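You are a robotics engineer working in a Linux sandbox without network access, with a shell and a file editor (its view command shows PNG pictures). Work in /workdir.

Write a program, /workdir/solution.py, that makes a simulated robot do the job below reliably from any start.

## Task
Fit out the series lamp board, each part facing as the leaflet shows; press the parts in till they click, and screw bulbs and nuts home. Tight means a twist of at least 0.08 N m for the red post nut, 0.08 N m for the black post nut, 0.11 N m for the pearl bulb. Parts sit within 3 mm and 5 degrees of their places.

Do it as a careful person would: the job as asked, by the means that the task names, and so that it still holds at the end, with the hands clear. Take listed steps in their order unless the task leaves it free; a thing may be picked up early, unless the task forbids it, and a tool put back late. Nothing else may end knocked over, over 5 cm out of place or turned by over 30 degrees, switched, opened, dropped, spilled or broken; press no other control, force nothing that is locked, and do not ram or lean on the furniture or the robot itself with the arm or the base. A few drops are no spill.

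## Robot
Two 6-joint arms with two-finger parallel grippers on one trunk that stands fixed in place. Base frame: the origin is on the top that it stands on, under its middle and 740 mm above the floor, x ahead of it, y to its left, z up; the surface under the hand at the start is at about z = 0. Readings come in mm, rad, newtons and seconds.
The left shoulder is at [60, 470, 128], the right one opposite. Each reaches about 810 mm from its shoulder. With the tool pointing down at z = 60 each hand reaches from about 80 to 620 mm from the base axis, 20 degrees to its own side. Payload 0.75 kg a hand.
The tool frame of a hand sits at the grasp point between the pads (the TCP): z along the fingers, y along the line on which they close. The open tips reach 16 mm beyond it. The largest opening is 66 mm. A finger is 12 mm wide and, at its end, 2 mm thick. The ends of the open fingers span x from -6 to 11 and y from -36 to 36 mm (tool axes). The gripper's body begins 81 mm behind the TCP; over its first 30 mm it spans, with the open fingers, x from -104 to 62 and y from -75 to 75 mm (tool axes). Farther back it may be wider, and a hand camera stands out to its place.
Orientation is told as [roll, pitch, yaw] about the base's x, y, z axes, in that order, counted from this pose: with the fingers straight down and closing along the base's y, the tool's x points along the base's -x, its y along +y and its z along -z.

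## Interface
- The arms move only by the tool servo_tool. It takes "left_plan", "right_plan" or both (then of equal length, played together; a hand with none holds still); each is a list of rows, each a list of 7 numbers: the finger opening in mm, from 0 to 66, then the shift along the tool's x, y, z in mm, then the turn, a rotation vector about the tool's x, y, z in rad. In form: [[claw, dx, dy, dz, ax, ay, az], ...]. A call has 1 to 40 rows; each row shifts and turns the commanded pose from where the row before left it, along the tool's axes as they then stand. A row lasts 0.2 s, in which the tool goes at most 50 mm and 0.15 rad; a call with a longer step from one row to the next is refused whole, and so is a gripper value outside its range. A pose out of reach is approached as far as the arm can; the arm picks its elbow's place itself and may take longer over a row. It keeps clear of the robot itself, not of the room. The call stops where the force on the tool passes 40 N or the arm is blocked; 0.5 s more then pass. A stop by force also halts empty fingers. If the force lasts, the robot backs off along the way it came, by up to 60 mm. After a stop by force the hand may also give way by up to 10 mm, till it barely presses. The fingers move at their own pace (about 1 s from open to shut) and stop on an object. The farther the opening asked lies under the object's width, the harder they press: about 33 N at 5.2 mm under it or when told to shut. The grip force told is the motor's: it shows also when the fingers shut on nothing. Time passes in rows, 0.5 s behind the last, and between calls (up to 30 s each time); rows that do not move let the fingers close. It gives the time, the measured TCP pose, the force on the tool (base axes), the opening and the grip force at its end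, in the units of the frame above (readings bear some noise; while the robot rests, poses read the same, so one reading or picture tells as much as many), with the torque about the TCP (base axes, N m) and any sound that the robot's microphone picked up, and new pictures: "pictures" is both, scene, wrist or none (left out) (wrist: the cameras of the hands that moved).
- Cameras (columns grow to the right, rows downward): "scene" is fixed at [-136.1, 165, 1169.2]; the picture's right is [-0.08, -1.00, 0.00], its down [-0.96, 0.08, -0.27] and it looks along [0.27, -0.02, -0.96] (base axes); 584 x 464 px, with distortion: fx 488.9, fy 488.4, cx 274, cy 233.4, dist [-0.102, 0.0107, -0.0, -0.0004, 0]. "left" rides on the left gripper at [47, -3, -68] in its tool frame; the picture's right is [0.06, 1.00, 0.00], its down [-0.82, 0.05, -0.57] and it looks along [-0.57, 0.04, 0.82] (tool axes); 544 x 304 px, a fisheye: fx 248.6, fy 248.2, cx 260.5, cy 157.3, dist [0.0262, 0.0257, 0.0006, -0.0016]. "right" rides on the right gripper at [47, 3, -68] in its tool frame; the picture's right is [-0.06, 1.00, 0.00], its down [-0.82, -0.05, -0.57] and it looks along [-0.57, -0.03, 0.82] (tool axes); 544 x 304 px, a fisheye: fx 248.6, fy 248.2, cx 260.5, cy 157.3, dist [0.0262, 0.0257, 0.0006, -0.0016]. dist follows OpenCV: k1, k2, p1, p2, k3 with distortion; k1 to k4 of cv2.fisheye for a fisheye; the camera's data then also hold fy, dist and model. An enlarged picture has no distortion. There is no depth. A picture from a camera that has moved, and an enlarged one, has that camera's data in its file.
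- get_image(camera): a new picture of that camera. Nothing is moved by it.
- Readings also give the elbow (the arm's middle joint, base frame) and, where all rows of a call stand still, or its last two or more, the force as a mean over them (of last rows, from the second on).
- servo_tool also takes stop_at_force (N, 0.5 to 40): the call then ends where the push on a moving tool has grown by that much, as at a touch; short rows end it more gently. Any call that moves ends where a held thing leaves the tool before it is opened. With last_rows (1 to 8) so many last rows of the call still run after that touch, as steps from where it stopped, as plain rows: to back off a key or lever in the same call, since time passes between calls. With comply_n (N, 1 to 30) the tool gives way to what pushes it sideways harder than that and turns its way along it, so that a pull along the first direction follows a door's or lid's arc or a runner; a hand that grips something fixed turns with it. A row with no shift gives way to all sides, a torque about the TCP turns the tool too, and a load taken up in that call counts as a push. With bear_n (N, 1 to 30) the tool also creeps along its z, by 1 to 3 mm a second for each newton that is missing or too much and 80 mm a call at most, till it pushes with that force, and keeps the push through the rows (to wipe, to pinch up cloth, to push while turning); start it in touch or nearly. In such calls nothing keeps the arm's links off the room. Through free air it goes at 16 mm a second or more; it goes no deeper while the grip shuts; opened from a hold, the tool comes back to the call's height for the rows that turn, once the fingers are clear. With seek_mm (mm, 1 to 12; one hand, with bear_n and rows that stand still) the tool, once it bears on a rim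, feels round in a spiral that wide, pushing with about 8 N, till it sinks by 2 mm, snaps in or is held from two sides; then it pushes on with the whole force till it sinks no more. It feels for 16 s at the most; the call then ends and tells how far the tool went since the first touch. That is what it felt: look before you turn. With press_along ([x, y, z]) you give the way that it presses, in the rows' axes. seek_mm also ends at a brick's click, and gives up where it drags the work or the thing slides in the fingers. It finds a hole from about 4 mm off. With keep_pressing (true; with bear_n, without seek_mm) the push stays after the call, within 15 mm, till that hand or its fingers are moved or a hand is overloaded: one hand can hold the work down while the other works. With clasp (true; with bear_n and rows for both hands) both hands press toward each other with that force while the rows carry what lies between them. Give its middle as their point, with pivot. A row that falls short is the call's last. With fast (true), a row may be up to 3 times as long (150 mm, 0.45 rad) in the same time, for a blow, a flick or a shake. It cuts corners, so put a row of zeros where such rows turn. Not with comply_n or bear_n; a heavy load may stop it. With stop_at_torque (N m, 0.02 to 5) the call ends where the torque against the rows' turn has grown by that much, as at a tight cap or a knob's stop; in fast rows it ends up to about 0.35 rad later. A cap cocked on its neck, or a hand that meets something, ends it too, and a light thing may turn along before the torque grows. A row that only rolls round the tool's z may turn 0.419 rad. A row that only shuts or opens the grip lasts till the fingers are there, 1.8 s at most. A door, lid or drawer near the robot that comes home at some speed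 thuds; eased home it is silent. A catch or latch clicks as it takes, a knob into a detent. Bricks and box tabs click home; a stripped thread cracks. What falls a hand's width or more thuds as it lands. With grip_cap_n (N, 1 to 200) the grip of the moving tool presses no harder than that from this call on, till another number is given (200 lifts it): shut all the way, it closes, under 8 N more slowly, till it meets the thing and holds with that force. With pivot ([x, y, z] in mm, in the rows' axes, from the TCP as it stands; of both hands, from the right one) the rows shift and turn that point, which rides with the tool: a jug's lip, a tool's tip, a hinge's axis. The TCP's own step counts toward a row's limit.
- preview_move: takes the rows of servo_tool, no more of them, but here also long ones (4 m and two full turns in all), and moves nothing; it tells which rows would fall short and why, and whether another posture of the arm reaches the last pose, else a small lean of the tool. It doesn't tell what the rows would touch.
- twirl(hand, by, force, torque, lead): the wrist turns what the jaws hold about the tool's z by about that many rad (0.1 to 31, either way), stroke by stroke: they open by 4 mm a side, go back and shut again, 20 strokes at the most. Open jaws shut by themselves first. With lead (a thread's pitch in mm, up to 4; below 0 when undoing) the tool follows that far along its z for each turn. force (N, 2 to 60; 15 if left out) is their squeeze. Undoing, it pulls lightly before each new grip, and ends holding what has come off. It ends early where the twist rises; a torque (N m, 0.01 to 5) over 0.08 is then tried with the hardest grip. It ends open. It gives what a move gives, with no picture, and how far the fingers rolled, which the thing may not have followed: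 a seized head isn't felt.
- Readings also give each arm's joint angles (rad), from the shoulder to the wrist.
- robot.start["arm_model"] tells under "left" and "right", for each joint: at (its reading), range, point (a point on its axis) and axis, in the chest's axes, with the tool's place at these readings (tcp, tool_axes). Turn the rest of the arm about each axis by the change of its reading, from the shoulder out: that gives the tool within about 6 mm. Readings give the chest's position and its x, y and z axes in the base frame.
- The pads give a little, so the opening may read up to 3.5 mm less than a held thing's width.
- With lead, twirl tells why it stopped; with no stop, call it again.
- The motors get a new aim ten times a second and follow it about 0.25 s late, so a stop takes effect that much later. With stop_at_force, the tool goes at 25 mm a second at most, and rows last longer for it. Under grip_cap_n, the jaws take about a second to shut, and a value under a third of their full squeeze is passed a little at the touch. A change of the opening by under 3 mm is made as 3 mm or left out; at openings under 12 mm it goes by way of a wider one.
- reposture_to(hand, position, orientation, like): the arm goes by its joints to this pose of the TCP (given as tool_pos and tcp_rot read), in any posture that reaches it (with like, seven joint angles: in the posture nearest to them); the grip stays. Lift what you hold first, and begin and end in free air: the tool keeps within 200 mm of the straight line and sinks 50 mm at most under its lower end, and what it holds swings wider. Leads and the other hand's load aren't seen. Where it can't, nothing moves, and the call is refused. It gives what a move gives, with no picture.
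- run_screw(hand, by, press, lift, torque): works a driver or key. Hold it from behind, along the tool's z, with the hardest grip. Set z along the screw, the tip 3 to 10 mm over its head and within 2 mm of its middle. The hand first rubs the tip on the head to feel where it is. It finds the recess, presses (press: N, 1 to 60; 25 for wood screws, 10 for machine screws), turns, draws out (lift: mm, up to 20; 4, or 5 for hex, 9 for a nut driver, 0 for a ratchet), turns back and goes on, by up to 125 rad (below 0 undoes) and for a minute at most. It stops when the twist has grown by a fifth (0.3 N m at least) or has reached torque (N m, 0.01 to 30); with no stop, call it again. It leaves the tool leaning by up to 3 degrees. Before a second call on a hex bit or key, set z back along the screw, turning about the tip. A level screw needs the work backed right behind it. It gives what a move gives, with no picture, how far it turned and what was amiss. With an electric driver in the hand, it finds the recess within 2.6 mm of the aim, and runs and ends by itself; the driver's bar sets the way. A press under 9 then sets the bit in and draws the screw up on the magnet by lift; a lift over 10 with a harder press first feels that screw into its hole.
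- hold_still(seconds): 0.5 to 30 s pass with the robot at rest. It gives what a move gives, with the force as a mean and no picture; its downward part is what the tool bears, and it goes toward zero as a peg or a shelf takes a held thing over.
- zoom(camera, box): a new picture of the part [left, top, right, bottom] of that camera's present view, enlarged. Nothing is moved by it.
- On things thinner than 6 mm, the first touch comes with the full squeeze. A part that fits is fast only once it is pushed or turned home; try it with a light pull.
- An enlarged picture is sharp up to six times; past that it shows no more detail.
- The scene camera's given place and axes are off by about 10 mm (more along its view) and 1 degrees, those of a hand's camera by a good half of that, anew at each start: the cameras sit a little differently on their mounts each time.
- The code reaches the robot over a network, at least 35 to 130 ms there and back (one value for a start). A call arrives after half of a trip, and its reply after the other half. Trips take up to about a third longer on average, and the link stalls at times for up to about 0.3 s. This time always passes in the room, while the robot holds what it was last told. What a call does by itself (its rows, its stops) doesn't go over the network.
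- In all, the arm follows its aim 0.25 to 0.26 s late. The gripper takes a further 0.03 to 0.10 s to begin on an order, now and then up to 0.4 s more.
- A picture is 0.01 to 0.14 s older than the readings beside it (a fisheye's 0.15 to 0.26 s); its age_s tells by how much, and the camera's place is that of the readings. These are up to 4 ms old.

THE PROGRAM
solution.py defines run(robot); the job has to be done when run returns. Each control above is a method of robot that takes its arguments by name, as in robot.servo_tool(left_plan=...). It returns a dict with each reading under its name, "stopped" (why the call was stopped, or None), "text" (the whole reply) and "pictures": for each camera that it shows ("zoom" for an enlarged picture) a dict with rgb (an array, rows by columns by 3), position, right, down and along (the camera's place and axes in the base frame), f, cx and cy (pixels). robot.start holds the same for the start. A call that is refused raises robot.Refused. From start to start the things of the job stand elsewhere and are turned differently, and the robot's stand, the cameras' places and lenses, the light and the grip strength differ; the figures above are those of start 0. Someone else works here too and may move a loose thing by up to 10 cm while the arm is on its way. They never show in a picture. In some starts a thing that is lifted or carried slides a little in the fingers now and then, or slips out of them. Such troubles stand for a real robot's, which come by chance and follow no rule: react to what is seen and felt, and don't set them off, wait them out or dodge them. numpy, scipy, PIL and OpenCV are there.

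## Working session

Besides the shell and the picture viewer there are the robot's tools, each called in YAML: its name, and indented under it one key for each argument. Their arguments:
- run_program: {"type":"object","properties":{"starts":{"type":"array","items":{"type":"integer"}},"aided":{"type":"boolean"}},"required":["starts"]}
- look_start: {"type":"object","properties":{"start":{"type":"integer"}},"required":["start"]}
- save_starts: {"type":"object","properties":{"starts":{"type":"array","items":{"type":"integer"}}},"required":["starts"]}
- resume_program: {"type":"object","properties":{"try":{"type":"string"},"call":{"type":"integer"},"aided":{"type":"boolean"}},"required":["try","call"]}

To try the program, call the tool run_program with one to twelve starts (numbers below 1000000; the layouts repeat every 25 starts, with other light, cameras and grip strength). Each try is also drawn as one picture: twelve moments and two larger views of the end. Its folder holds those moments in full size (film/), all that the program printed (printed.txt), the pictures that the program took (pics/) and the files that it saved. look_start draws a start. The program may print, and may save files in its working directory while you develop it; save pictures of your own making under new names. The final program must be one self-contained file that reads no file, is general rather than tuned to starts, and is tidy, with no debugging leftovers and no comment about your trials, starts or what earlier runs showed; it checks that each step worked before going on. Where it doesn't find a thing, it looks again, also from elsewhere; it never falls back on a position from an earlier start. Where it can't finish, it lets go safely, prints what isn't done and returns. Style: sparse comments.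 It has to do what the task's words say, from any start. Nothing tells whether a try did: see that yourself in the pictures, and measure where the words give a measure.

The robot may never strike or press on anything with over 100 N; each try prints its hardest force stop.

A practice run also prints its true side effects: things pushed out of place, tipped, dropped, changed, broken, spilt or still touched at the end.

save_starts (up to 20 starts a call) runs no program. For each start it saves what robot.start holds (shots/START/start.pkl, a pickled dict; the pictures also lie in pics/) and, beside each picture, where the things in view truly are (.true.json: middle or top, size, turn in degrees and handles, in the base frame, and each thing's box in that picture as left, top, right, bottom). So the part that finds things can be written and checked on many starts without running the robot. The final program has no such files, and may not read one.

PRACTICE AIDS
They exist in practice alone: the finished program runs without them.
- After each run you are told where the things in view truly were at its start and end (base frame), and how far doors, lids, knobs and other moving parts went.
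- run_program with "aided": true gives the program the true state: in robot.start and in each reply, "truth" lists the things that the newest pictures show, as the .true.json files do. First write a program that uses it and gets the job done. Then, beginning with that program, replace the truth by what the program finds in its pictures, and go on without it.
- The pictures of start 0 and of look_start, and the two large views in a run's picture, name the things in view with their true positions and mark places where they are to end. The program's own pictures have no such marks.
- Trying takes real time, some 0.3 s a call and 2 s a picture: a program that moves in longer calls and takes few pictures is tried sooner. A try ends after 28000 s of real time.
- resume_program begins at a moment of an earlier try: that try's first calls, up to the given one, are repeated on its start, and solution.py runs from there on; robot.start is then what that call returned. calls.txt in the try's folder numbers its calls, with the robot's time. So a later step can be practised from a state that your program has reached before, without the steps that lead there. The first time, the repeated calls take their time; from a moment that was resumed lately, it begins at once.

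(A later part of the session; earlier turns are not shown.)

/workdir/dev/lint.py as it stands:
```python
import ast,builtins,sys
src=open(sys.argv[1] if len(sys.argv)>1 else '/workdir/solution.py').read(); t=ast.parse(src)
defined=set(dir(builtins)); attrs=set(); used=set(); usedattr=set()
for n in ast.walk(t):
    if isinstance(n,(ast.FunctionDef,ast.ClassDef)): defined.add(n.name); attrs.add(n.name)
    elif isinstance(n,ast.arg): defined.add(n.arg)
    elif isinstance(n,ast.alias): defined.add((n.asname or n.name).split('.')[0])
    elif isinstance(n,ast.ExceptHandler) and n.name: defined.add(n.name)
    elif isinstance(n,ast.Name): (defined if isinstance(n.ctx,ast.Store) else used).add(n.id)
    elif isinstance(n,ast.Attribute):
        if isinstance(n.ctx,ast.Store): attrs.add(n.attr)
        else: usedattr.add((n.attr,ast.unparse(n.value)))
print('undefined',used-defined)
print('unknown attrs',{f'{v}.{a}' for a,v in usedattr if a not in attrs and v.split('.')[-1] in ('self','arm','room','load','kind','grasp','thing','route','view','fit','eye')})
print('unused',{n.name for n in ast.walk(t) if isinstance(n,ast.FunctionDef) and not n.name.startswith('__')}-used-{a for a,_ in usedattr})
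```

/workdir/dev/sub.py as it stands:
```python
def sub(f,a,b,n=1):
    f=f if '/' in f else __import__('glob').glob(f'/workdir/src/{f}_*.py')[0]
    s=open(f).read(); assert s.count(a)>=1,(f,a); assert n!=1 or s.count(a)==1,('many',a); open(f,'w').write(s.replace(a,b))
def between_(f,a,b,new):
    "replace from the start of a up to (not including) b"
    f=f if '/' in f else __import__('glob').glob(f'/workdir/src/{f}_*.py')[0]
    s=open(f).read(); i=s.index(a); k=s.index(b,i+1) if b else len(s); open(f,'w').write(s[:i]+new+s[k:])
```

View /workdir/pics/m.png

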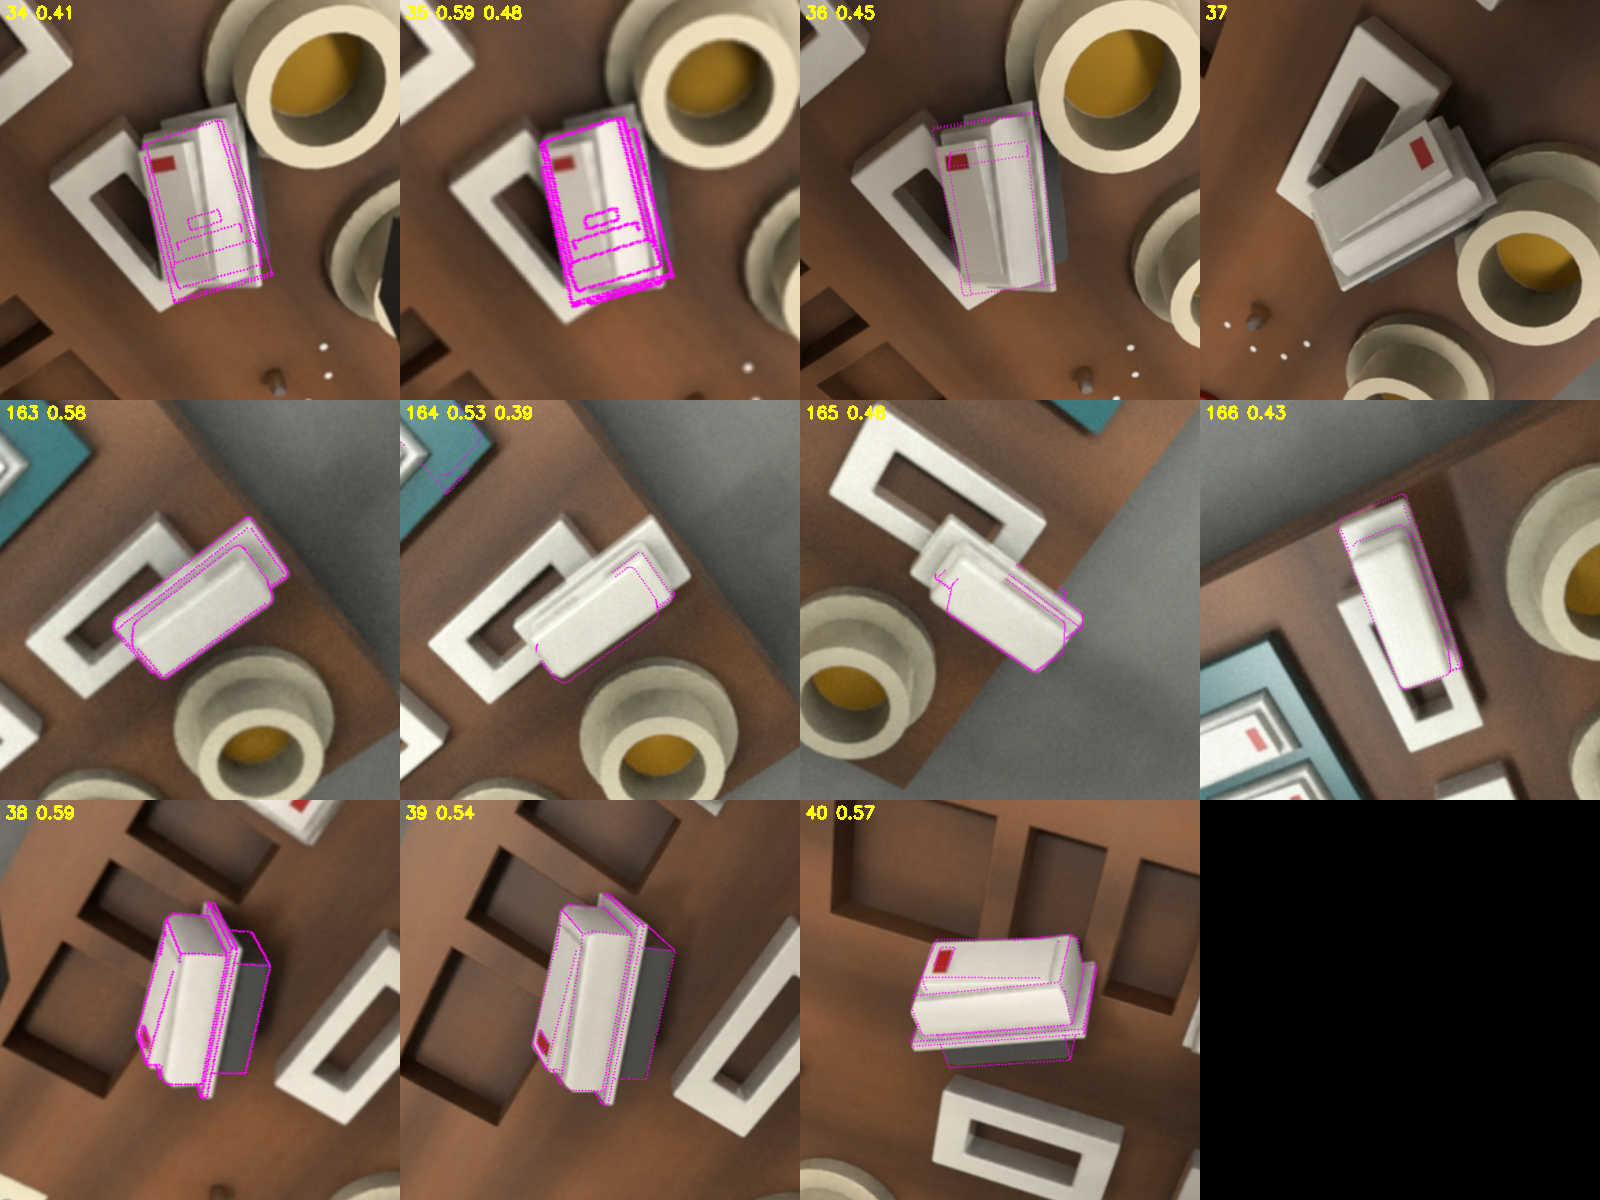

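```bash
cd /workdir && ls && cat mk.sh && wc -l src/*.py && tail -30 dev/e12.py && cat dev/sum.sh
```

```text
__pycache__
dev
final.py
mk.sh
pics
res.sh
runs
shots
solution.py
src
src_bak10
src_bak11
src_bak6
src_bak7
src_bak8
src_bak9
src_ctx1
start0
truthlist.py
#!/bin/bash
cat src/[a-y]_*.py dev/hooks.py "$@" > solution.py; python3 -m py_compile solution.py && wc -l solution.py
    82 src/a_head.py
   113 src/b_shapes.py
   249 src/c_view.py
   196 src/d_models.py
    40 src/e_kin.py
    68 src/f_calib.py
   291 src/g_arm.py
    90 src/h_room.py
   260 src/i_detect.py
   291 src/j_plan.py
   322 src/k_job.py
   516 src/l_work.py
  2518 total
    if not(load and load.arm is arm and _cur[1] and load.route.purpose=='fit'): return _cross(j,arm,goal,rest)
    _cur[1]=False
    way=j.room.crossing(arm,goal,load.points)
    P=np.array([apply(inv(j.room.board),apply(arm.calibration.tool(q)@load.H,load.kind.middle)) for q in way])
    over=(np.abs(P[:,:2])<(185,105)).all(1); ok=np.arange(len(way)); ok=(ok>1)&(ok<len(way)-3)
    pool=np.flatnonzero(ok&over if _rng.random()<0.55 else ok&~over)
    if not len(pool): return _cross(j,arm,goal,rest)
    k=int(_rng.choice(pool))
    arm.follow(way[:k],0); arm.claw=min(66.0,load.width+8)
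    dbg('  FORCED',load.kind.name,P[k].round(),'call',j.robot.n)
    try: arm.follow(way[k:k+2],2)
    finally: arm.grip(0)
    arm.relax()
    raise Setback('forced drop')
Scout.cross=_cross2
def _fit_all(j):
    for kind in KINDS:
        for place in kind.places:
            if dbg_wanted(j,kind,place): j.fit_part(kind,place)
            if (kind,place) not in j.room.fitted: _fails.append(kind.name)
            if len(_fails)>=2: raise Abort()
Fitter.fit_all=_fit_all; _fails=[]
def run(robot):
    global _rng
    _rng=np.random.default_rng(int(abs(sum(robot.start['left_tool_pos'])*10))+SEED); j=None
    try:
        j=Fitter(Counter(robot)); j.work(); checkpoint(j,'end')
    except Abort: print('aborted')
    finally: print('setbacks',_n[0],'fails',_fails); dump(j and j.robot)
SEED=0
#!/bin/bash
# dev/sum.sh RUNNO : one-screen digest of each try
for d in /workdir/runs/$1_start*; do echo "## $(basename $d) $(tail -1 $d/dbg.txt | cut -c1-50)"
awk '/^==/{p=$0; sub(/clock.*/,"",p); y=""} /^  route/{if(y==""){for(i=1;i<=NF;i++) if($i=="end") y=$(i-1)}} /ENGAGED/{if(p~/nut/) g=g sprintf(" %.0f",($2-y+720)%360)} /SETBACK|POPPED|DEFEAT|HALT|REGRIP|LOST|anew|crossing|refused|thud|crack/{print substr(p,4) ":" substr($0,1,110)} /snug/{s=s " " $2} /^==/{if(s!="")t=t " |" s; s=""} END{gsub(/0\./,".",t); print "snug" t; print "nut turn" g}' $d/dbg.txt | tr -s ' ' | uniq -c | cut -c6-; done
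```

```bash
cd /workdir && diff -r src_bak11 src | head -400
```

```text
diff -r src_bak11/c_view.py src/c_view.py
49a50,54
>     def pick(self, layer, uv):
>         """The values of a layer as large as the picture at the nearest pixels."""
>         u, v = np.moveaxis(np.clip(np.round(uv), 0, self.size - 1).astype(int), -1, 0)
>         return layer[v, u]
> 
diff -r src_bak11/d_models.py src/d_models.py
128c128,129
<         self.shape, self.whole = Shape(solids, spacing), Shape([s.edged() for s in solids], spacing, 0.45)
---
>         self.shape = Shape(solids, spacing, bears=not places)
>         self.whole = Shape([s.edged() for s in solids], spacing, 0.45)
145a147,150
> 
>     def rocked(self, up, level=UP):
>         """How far its corners are lifted when the direction `up` of its own axes is upright in place of `level`."""
>         return float(np.ptp(self.corners @ (up - level)))
diff -r src_bak11/g_arm.py src/g_arm.py
40c40
<         self.lens = View(robot.start["pictures"][name])
---
>         self.lens, self.table = View(robot.start["pictures"][name]), PALETTE[MATERIAL["table"]]
diff -r src_bak11/h_room.py src/h_room.py
58c58
<     return 3 * max(12 - height, 0) if height > 4 else np.inf
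---
>     return 3 * max(12 - height, 0) + 0.8 * max(35 - height, 0) if height > 4 else np.inf
76c76
<         return TOP if self.kind.lowest(self.T) > TOP / 2 else 0.0
---
>         return min((0.0, RACK.size[2], TOP), key=lambda z: abs(z - self.kind.lowest(self.T)))
85c85
<         return self.T[2, 2] > 0.99 and not self.floor
---
>         return self.T[2, 2] > 0.99 and self.kind.rocked(self.T[2, :3]) < 10 and not self.floor
diff -r src_bak11/i_detect.py src/i_detect.py
21,22c21,24
< def table_colour(view, camera):
<     colours, seen, _ = from_above(view, camera, 0.0, 8.0)
---
> def table_colour(view, camera, hidden=None, usual=PALETTE[MATERIAL["table"]]):
>     colours, seen, places = from_above(view, camera, 0.0, 8.0)
>     if hidden is not None:
>         seen[seen] = ~view.pick(hidden, view.project(apply(inv(camera), places[seen])))
25c27
<     return np.median(grey, 0) if len(grey) > 20 else PALETTE[MATERIAL["table"]]
---
>     return np.median(grey, 0) if len(grey) > 20 else usual
63,64c65
<         u, v = np.moveaxis(np.clip(np.round(uv), 0, view.size - 1).astype(int), -1, 0)
<         inner, outer = np.moveaxis(light[v, u], -1, 0)
---
>         inner, outer = np.moveaxis(view.pick(light, uv), -1, 0)
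76c77
< def levels(view, camera):
---
> def levels(view, table, hidden):
78c79
<     level = view.image / table_colour(view, camera)
---
>     level = view.image / table
80c81
<     bare = (level.max(2) < 1.2 * level.min(2)) & (mean > 0.65) & (mean < 1.25)
---
>     bare = (level.max(2) < 1.2 * level.min(2)) & (mean > 0.65) & (mean < 1.25) & ~hidden
111c112
<     colours = level[tuple(np.clip(np.round(grid), 0, view.size - 1).astype(int).T[::-1])]
---
>     colours = view.pick(level, grid)
148,149c149
<     u, v = np.clip(pixel, 0, view.size - 1).astype(int)
<     return covered(view, [(thing.kind.shape, inv(camera) @ thing.T) for thing in things])[v, u]
---
>     return view.pick(covered(view, [(thing.kind.shape, inv(camera) @ thing.T) for thing in things]), pixel)
214,215c214,232
< def find_fallen(view, camera, level, others, known, kind, board):
<     """The things of a kind that lie any way up in a picture, on the table or on the board."""
---
> def floor_at(view, camera, others, pixel):
>     """The level of the table, or of the shape that would bear a thing seen at this pixel."""
>     for shape, T in others:
>         *half, top = shape.solids[0].rings[-1, 0]
>         over = apply(inv(camera @ T), on_plane(view, camera, pixel, top + 10)[0])
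>         if shape.bears and (np.abs(over[:2]) < np.add(half, 2)).all():
>             return top
>     return 0.0
> 
> 
> def laid_flat(kind, P):
>     """The pose P with the nearest face of the thing level, or None if it lies aslant."""
>     up, level = P[2, :3], -kind.rests[(kind.rests @ P[2, :3]).argmin()]
>     if up @ level > 0.98 and kind.rocked(up, level) < 12:
>         return P @ pose(kind.middle, turn(np.cross(level, up))) @ pose(-kind.middle)
> 
> 
> def find_fallen(view, camera, level, others, known, kind):
>     """The things of a kind that lie any way up in a picture: on the table, the board or the rack."""
217c234
<     taken = [(thing.kind.shape, inv(camera) @ thing.T) for thing in known]
---
>     others = others + [(thing.kind.shape, inv(camera) @ thing.T) for thing in known]
220c237
<         free = ~ndimage.binary_dilation(covered(view, others + taken, hue), iterations=max(grain // 2, 1))
---
>         free = ~ndimage.binary_dilation(covered(view, others, hue), iterations=max(grain // 2, 1))
223,224c240
<         over_board = (np.abs(apply(inv(board), on_plane(view, camera, pixel, TOP + 10)[0])[:2]) < (182, 102)).all()
<         floor = TOP if over_board else 0.0
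---
>         floor = floor_at(view, camera, others, pixel)
233c249
<             fit = fit_pose(view, kind.whole, start, spread, 3.0 * coarse + 2, T, others + taken, about=kind.middle)
---
>             fit = fit_pose(view, kind.whole, start, spread, 3.0 * coarse + 2, T, others, about=kind.middle)
235,242c251,253
<                 P = camera @ fit.T
<                 quality = fit.score * (0.2 + 0.8 * likeness(view, level, kind, fit.T, others + taken))
<                 down = kind.rests[(kind.rests @ P[2, :3]).argmin()]
<                 sway = np.cross(down, P[2, :3])
<                 if norm(sway) < 0.2 and down @ P[2, :3] < 0:
<                     things.append(Thing(kind, P @ pose(kind.middle, turn(-sway)) @ pose(-kind.middle), quality))
<                 else:
<                     things.append(Thing(kind, P, 0.8 * quality))
---
>                 quality = fit.score * (0.2 + 0.8 * likeness(view, level, kind, fit.T, others))
>                 P = laid_flat(kind, camera @ fit.T)
>                 things.append(Thing(kind, camera @ fit.T, 0.8 * quality) if P is None else Thing(kind, P, quality))
246c257
<             if abs(high) < 6 or not over_board:
---
>             if abs(high) < 6 or not floor:
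250,251d260
< 
< 
diff -r src_bak11/j_plan.py src/j_plan.py
69c69
<     """The turns in which a thing so held may be let go, each with its cost: upright, halfway there, or as it lay."""
---
>     """The turns in which a thing so held may be let go, each with its cost: upright, halfway there, or swung round."""
71c71
<     ways = [(0 if thing.standing else 550, thing.T[:3, :3])]
---
>     ways = [(0, thing.T[:3, :3]) if thing.standing else (550, turn(UP * np.pi / 2) @ thing.T[:3, :3])]
239c239
<                     cost += self.rate(arm, T, grasp.opening, blocks[bool(floor):], own, floor - 1, least, 8.0)
---
>                     cost += self.rate(arm, T, grasp.opening, blocks[floor == TOP:], own, floor - 1, least, 8.0)
diff -r src_bak11/k_job.py src/k_job.py
32,33c32,34
<         self.working = self.load = self.sought = None
<         self.hints, self.mistaken, self.has_bearings = [], [], False
---
>         self.working = self.load = None
>         self.has_bearings = False
>         self.seek(None)
153a155,158
>     def seek(self, kind):
>         self.sought, self.hints, self.sightings, self.mistaken, self.room.shunned = kind, [], [], [], []
>         self.guesses = self.dead_ends = 0
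> 
179a185,190
>     def levels(self, eye, view):
>         """A picture's colours as multiples of the table's; where the board hides that, it is taken to look as before."""
>         hidden = covered(view, [(self.room.shape, inv(eye.camera) @ self.room.board)])
>         eye.table = table_colour(view, eye.camera, hidden, eye.table)
>         return levels(view, eye.table, hidden)
> 
186c197
<         level = levels(view, camera)
---
>         level = self.levels(eye, view)
191c202
<             hints = find_fallen(view, camera, level, others, self.trusted(0.6), self.sought, room.board)
---
>             hints = find_fallen(view, camera, level, others, self.trusted(0.6), self.sought)
193c204,205
<             self.hints += [hint for hint in hints if room.is_table(hint.middle)]
---
>             hints = [hint for hint in hints if room.is_table(hint.middle)]
>             self.hints, self.sightings = self.hints + hints, self.sightings + hints
202,203c214
<             level = levels(view, eye.camera)
<             clear &= (np.abs(level - 0.98) < 0.2).all(2)
---
>             clear &= (np.abs(self.levels(eye, view) - 0.98) < 0.2).all(2)
205,206c216
<         u, v = np.moveaxis(np.clip(pixels, 0, view.size - 1).astype(int), -1, 0)
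<         return view.inside(pixels, 30) & (clear[v, u] > 0)
---
>         return view.inside(pixels, 30) & (view.pick(clear, pixels) > 0)
212c222
<         for swing in turned + np.array([0, 0.7, -0.7, 1.4, -1.4, 2.0, -2.0]) if abs(turned) < 1 else (turned, -turned):
---
>         for swing in turned + np.array([0, 0.7, -0.7, 1.4, -1.4, 2.0, -2.0]) if abs(turned) < 1 else (turned, -turned / 2):
226a237,239
>     def accept(self, hint):
>         self.note(Thing(hint.kind, levelled(hint.T, 0.0) if hint.standing else hint.T))
> 
242,243c255
<                     best = max(same + [hint], key=lambda thing: thing.quality)
<                     return self.note(Thing(best.kind, levelled(best.T, 0.0) if best.standing else best.T))
---
>                     return self.accept(max(same + [hint], key=lambda thing: thing.quality))
254c266,280
<             self.hints = []
---
>             self.hints, self.sightings = [], []
> 
>     def guess(self):
>         """Takes the part sought to lie where it has seemed to lie again and again."""
>         def votes(hint):
>             return sum(other.quality for other in self.sightings if norm(other.middle - hint.middle) < 12)
> 
>         blocks = self.room.blocks() + self.room.own_blocks()
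>         likely = [hint for hint in self.sightings
>                   if hint.quality > 0.5 and votes(hint) > 1.3 and gap(hint.middle[None], blocks) > 2]
>         if self.missing and likely and self.guesses < 3:
>             best = max(likely, key=lambda hint: votes(hint) + 2 * hint.quality)
>             dbg("  GUESS", best.middle, best.quality, votes(best))
>             self.guesses += 1
>             self.accept(best)
293a320
>         self.guess()
diff -r src_bak11/l_work.py src/l_work.py
88c88,89
<         raise Setback("there is no way to bring it to its place")
---
>         self.dead_ends += 1
>         raise (Setback if self.dead_ends < 4 else Defeat)("there is no way to bring it to its place")
95c96
<         seen = identify(view, arm.camera, levels(view, arm.camera), self.fixed_shapes(arm), [(thing.kind, thing.T)], 16)
---
>         seen = identify(view, arm.camera, self.levels(arm, view), self.fixed_shapes(arm), [(thing.kind, thing.T)], 16)
98a100,102
>         if seen and seen.fit.score > 0.55 and thing.kind.rocked(seen.T[2, :3]) > 18:
>             thing.T, thing.quality = seen.T, 1.0
>             raise Setback("it lies aslant")
480c484
<         self.sought, self.hints, self.mistaken, self.room.shunned = kind, [], [], []
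---
>         self.seek(kind)
```

```bash
cd /workdir && head -20 dev/e12.py && ./mk.sh dev/e12.py && python3 dev/strip.py && python3 dev/lint.py final.py; awk 'length>120' final.py | head; wc -l final.py
```

```text
# stress test: parts are let fall at random points of their carries
ONLY=None
class Abort(BaseException): pass
_dbg=dbg; _n=[0]; _cur=[None,False]
def dbg(*a):
    _dbg(*a)
    if a[0]=='  SETBACK': _n[0]+=1
    if a[0]=='  DEFEAT': print('defeat',_cur[0],a[1])
    if a[0]=='==': _n[1:]=[len(LOG)]; _cur[:]=[a[1],_rng.random()<0.42]
    if len(_n)>1 and len(LOG)>_n[1]+100: _n[1:]=[]; raise Defeat('too many pictures')
    if len(LOG)>800: raise Abort()
_cross=Scout.cross
def _cross2(j,arm,goal,rest):
    load=j.load
    if not(load and load.arm is arm and _cur[1] and load.route.purpose=='fit'): return _cross(j,arm,goal,rest)
    _cur[1]=False
    way=j.room.crossing(arm,goal,load.points)
    P=np.array([apply(inv(j.room.board),apply(arm.calibration.tool(q)@load.H,load.kind.middle)) for q in way])
    over=(np.abs(P[:,:2])<(185,105)).all(1); ok=np.arange(len(way)); ok=(ok>1)&(ok<len(way)-3)
    pool=np.flatnonzero(ok&over if _rng.random()<0.55 else ok&~over)
2631 solution.py
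2458 lines; long: [(1845, 121), (1877, 123)]
undefined set()
unknown attrs {'self.PRIOR'}
unused {'run'}
        """A picture's colours as multiples of the table's; where the board hides that, it is taken to look as before."""
        for swing in turned + np.array([0, 0.7, -0.7, 1.4, -1.4, 2.0, -2.0]) if abs(turned) < 1 else (turned, -turned / 2):
2458 final.py
```

```bash
cd /workdir && grep -n "PRIOR" final.py | head -5; sed -n 183,232p src/k_job.py
```

```text
695:    PRIOR = np.r_[0.01, 0.03, 0.03, [0.04] * 3, 6, 5, 8, [0.008] * 3, 30, 30, 2, 0.004, 0.004, 0.04, [0.002] * 4]
699:        self.x = np.zeros(len(self.PRIOR))
739:            H, b = np.eye(len(self.x)), -self.x / self.PRIOR
743:                    s[1] = np.stack([s[0](self.x + 0.01 * d) - e for d in np.diag(self.PRIOR)], 1) * 100
746:            self.x = self.x + self.PRIOR * np.linalg.solve(H, b)
            room.things = [other for other in room.things if other not in rivals] + [thing]

    def levels(self, eye, view):
        """A picture's colours as multiples of the table's; where the board hides that, it is taken to look as before."""
        hidden = covered(view, [(self.room.shape, inv(eye.camera) @ self.room.board)])
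        eye.table = table_colour(view, eye.camera, hidden, eye.table)
        return levels(view, eye.table, hidden)

    def note_things(self, eye, view):
        """Notes the new things in a picture, and hints of where the part sought may lie."""
        room, camera, others = self.room, eye.camera, self.fixed_shapes(eye)
        keep("scan", view, cam=eye.camera, eye=eye.name, board=room.board, leaflet=room.leaflet,
             op=getattr(eye, "opening", 0), mount=eye.calibration.mount() if eye is not self.scene else None,
             things=[(t.kind.name, t.T, t.quality) for t in room.things], fitted=[(k.name, p) for k, p in room.fitted])
        level = self.levels(eye, view)
        for thing in find_things(view, camera, level, others, self.trusted(0.68)):
            if thing.quality > 0.52 and room.is_table(thing.middle):
                self.note(thing)
        if self.missing:
            hints = find_fallen(view, camera, level, others, self.trusted(0.6), self.sought)
            dbg("    hints", eye.name, [(round(t.quality, 2), t.middle.round().tolist()) for t in hints])
            hints = [hint for hint in hints if room.is_table(hint.middle)]
            self.hints, self.sightings = self.hints + hints, self.sightings + hints

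    def scan(self, eye, spot, radius):
        """Looks round a spot of the table; gives the cells of the table that need no further look."""
        view = eye.look(around(spot, radius))
        self.note_things(eye, view)
        pixels = view.project(apply(inv(eye.camera), CELLS))
        clear = ~covered(view, self.fixed_shapes(eye))
        if eye is self.scene:
            clear &= (np.abs(self.levels(eye, view) - 0.98) < 0.2).all(2)
        clear = cv2.erode(clear.astype(np.uint8), np.ones((9, 9) if eye is self.scene else (41, 41)))
        return view.inside(pixels, 30) & (view.pick(clear, pixels) > 0)

    def scan_by_hand(self, spot, turned=0.0, height=370.0):
        """Looks at a spot from high up and aslant, since dark things glare when seen from straight above."""
        arm = min(self.arms, key=lambda arm: norm(arm.shoulder[:2] - spot[:2]) - 40 * (arm is self.working))
        foot, over = arm.shoulder * (1, 1, 0), height - spot[2]
        for swing in turned + np.array([0, 0.7, -0.7, 1.4, -1.4, 2.0, -2.0]) if abs(turned) < 1 else (turned, -turned / 2):
            yaw = bearing(spot - foot) + np.clip(swing, -2.2, 2.2)
            eye = apply(flat(*spot[:2], yaw), (-0.32 * over, 0, 0))
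            if norm(eye - foot) > 190 and norm(eye) > 210 and eye[0] > 0:
                break
        eye = foot + unit(eye - foot) * np.clip(norm(eye - foot), 190, 560 - 0.43 * height)
        eye[0] = max(eye[0], np.sqrt(max(210 ** 2 - eye[1] ** 2, 0)))
        for z in height + np.arange(0, 200, 25):
            T = gaze(eye + z * UP, spot, yaw, arm.calibration.mount())
            if gap(apply(arm.within_reach(T), hand_points(66.0)), self.room.blocks() + self.room.own_blocks()) > 20:
                break
```

```bash
cd /workdir && python3 - <<'E'
import sys; sys.path.insert(0,'dev')
from sub import sub
sub('k','''"""A picture's colours as multiples of the table's; where the board hides that, it is taken to look as before."""''','''"""A picture's colours as multiples of the table's, which is taken to look as before where it is hidden."""''')
sub('k','''        for swing in turned + np.array([0, 0.7, -0.7, 1.4, -1.4, 2.0, -2.0]) if abs(turned) < 1 else (turned, -turned / 2):
''','''        swings = turned + np.array([0, 0.7, -0.7, 1.4, -1.4, 2.0, -2.0]) if abs(turned) < 1 else (turned, -turned / 2)
        for swing in swings:
''')
E
sed -i 's/^SEED=0/SEED=1/' dev/e12.py; ./mk.sh dev/e12.py
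```

```text
2632 solution.py
```

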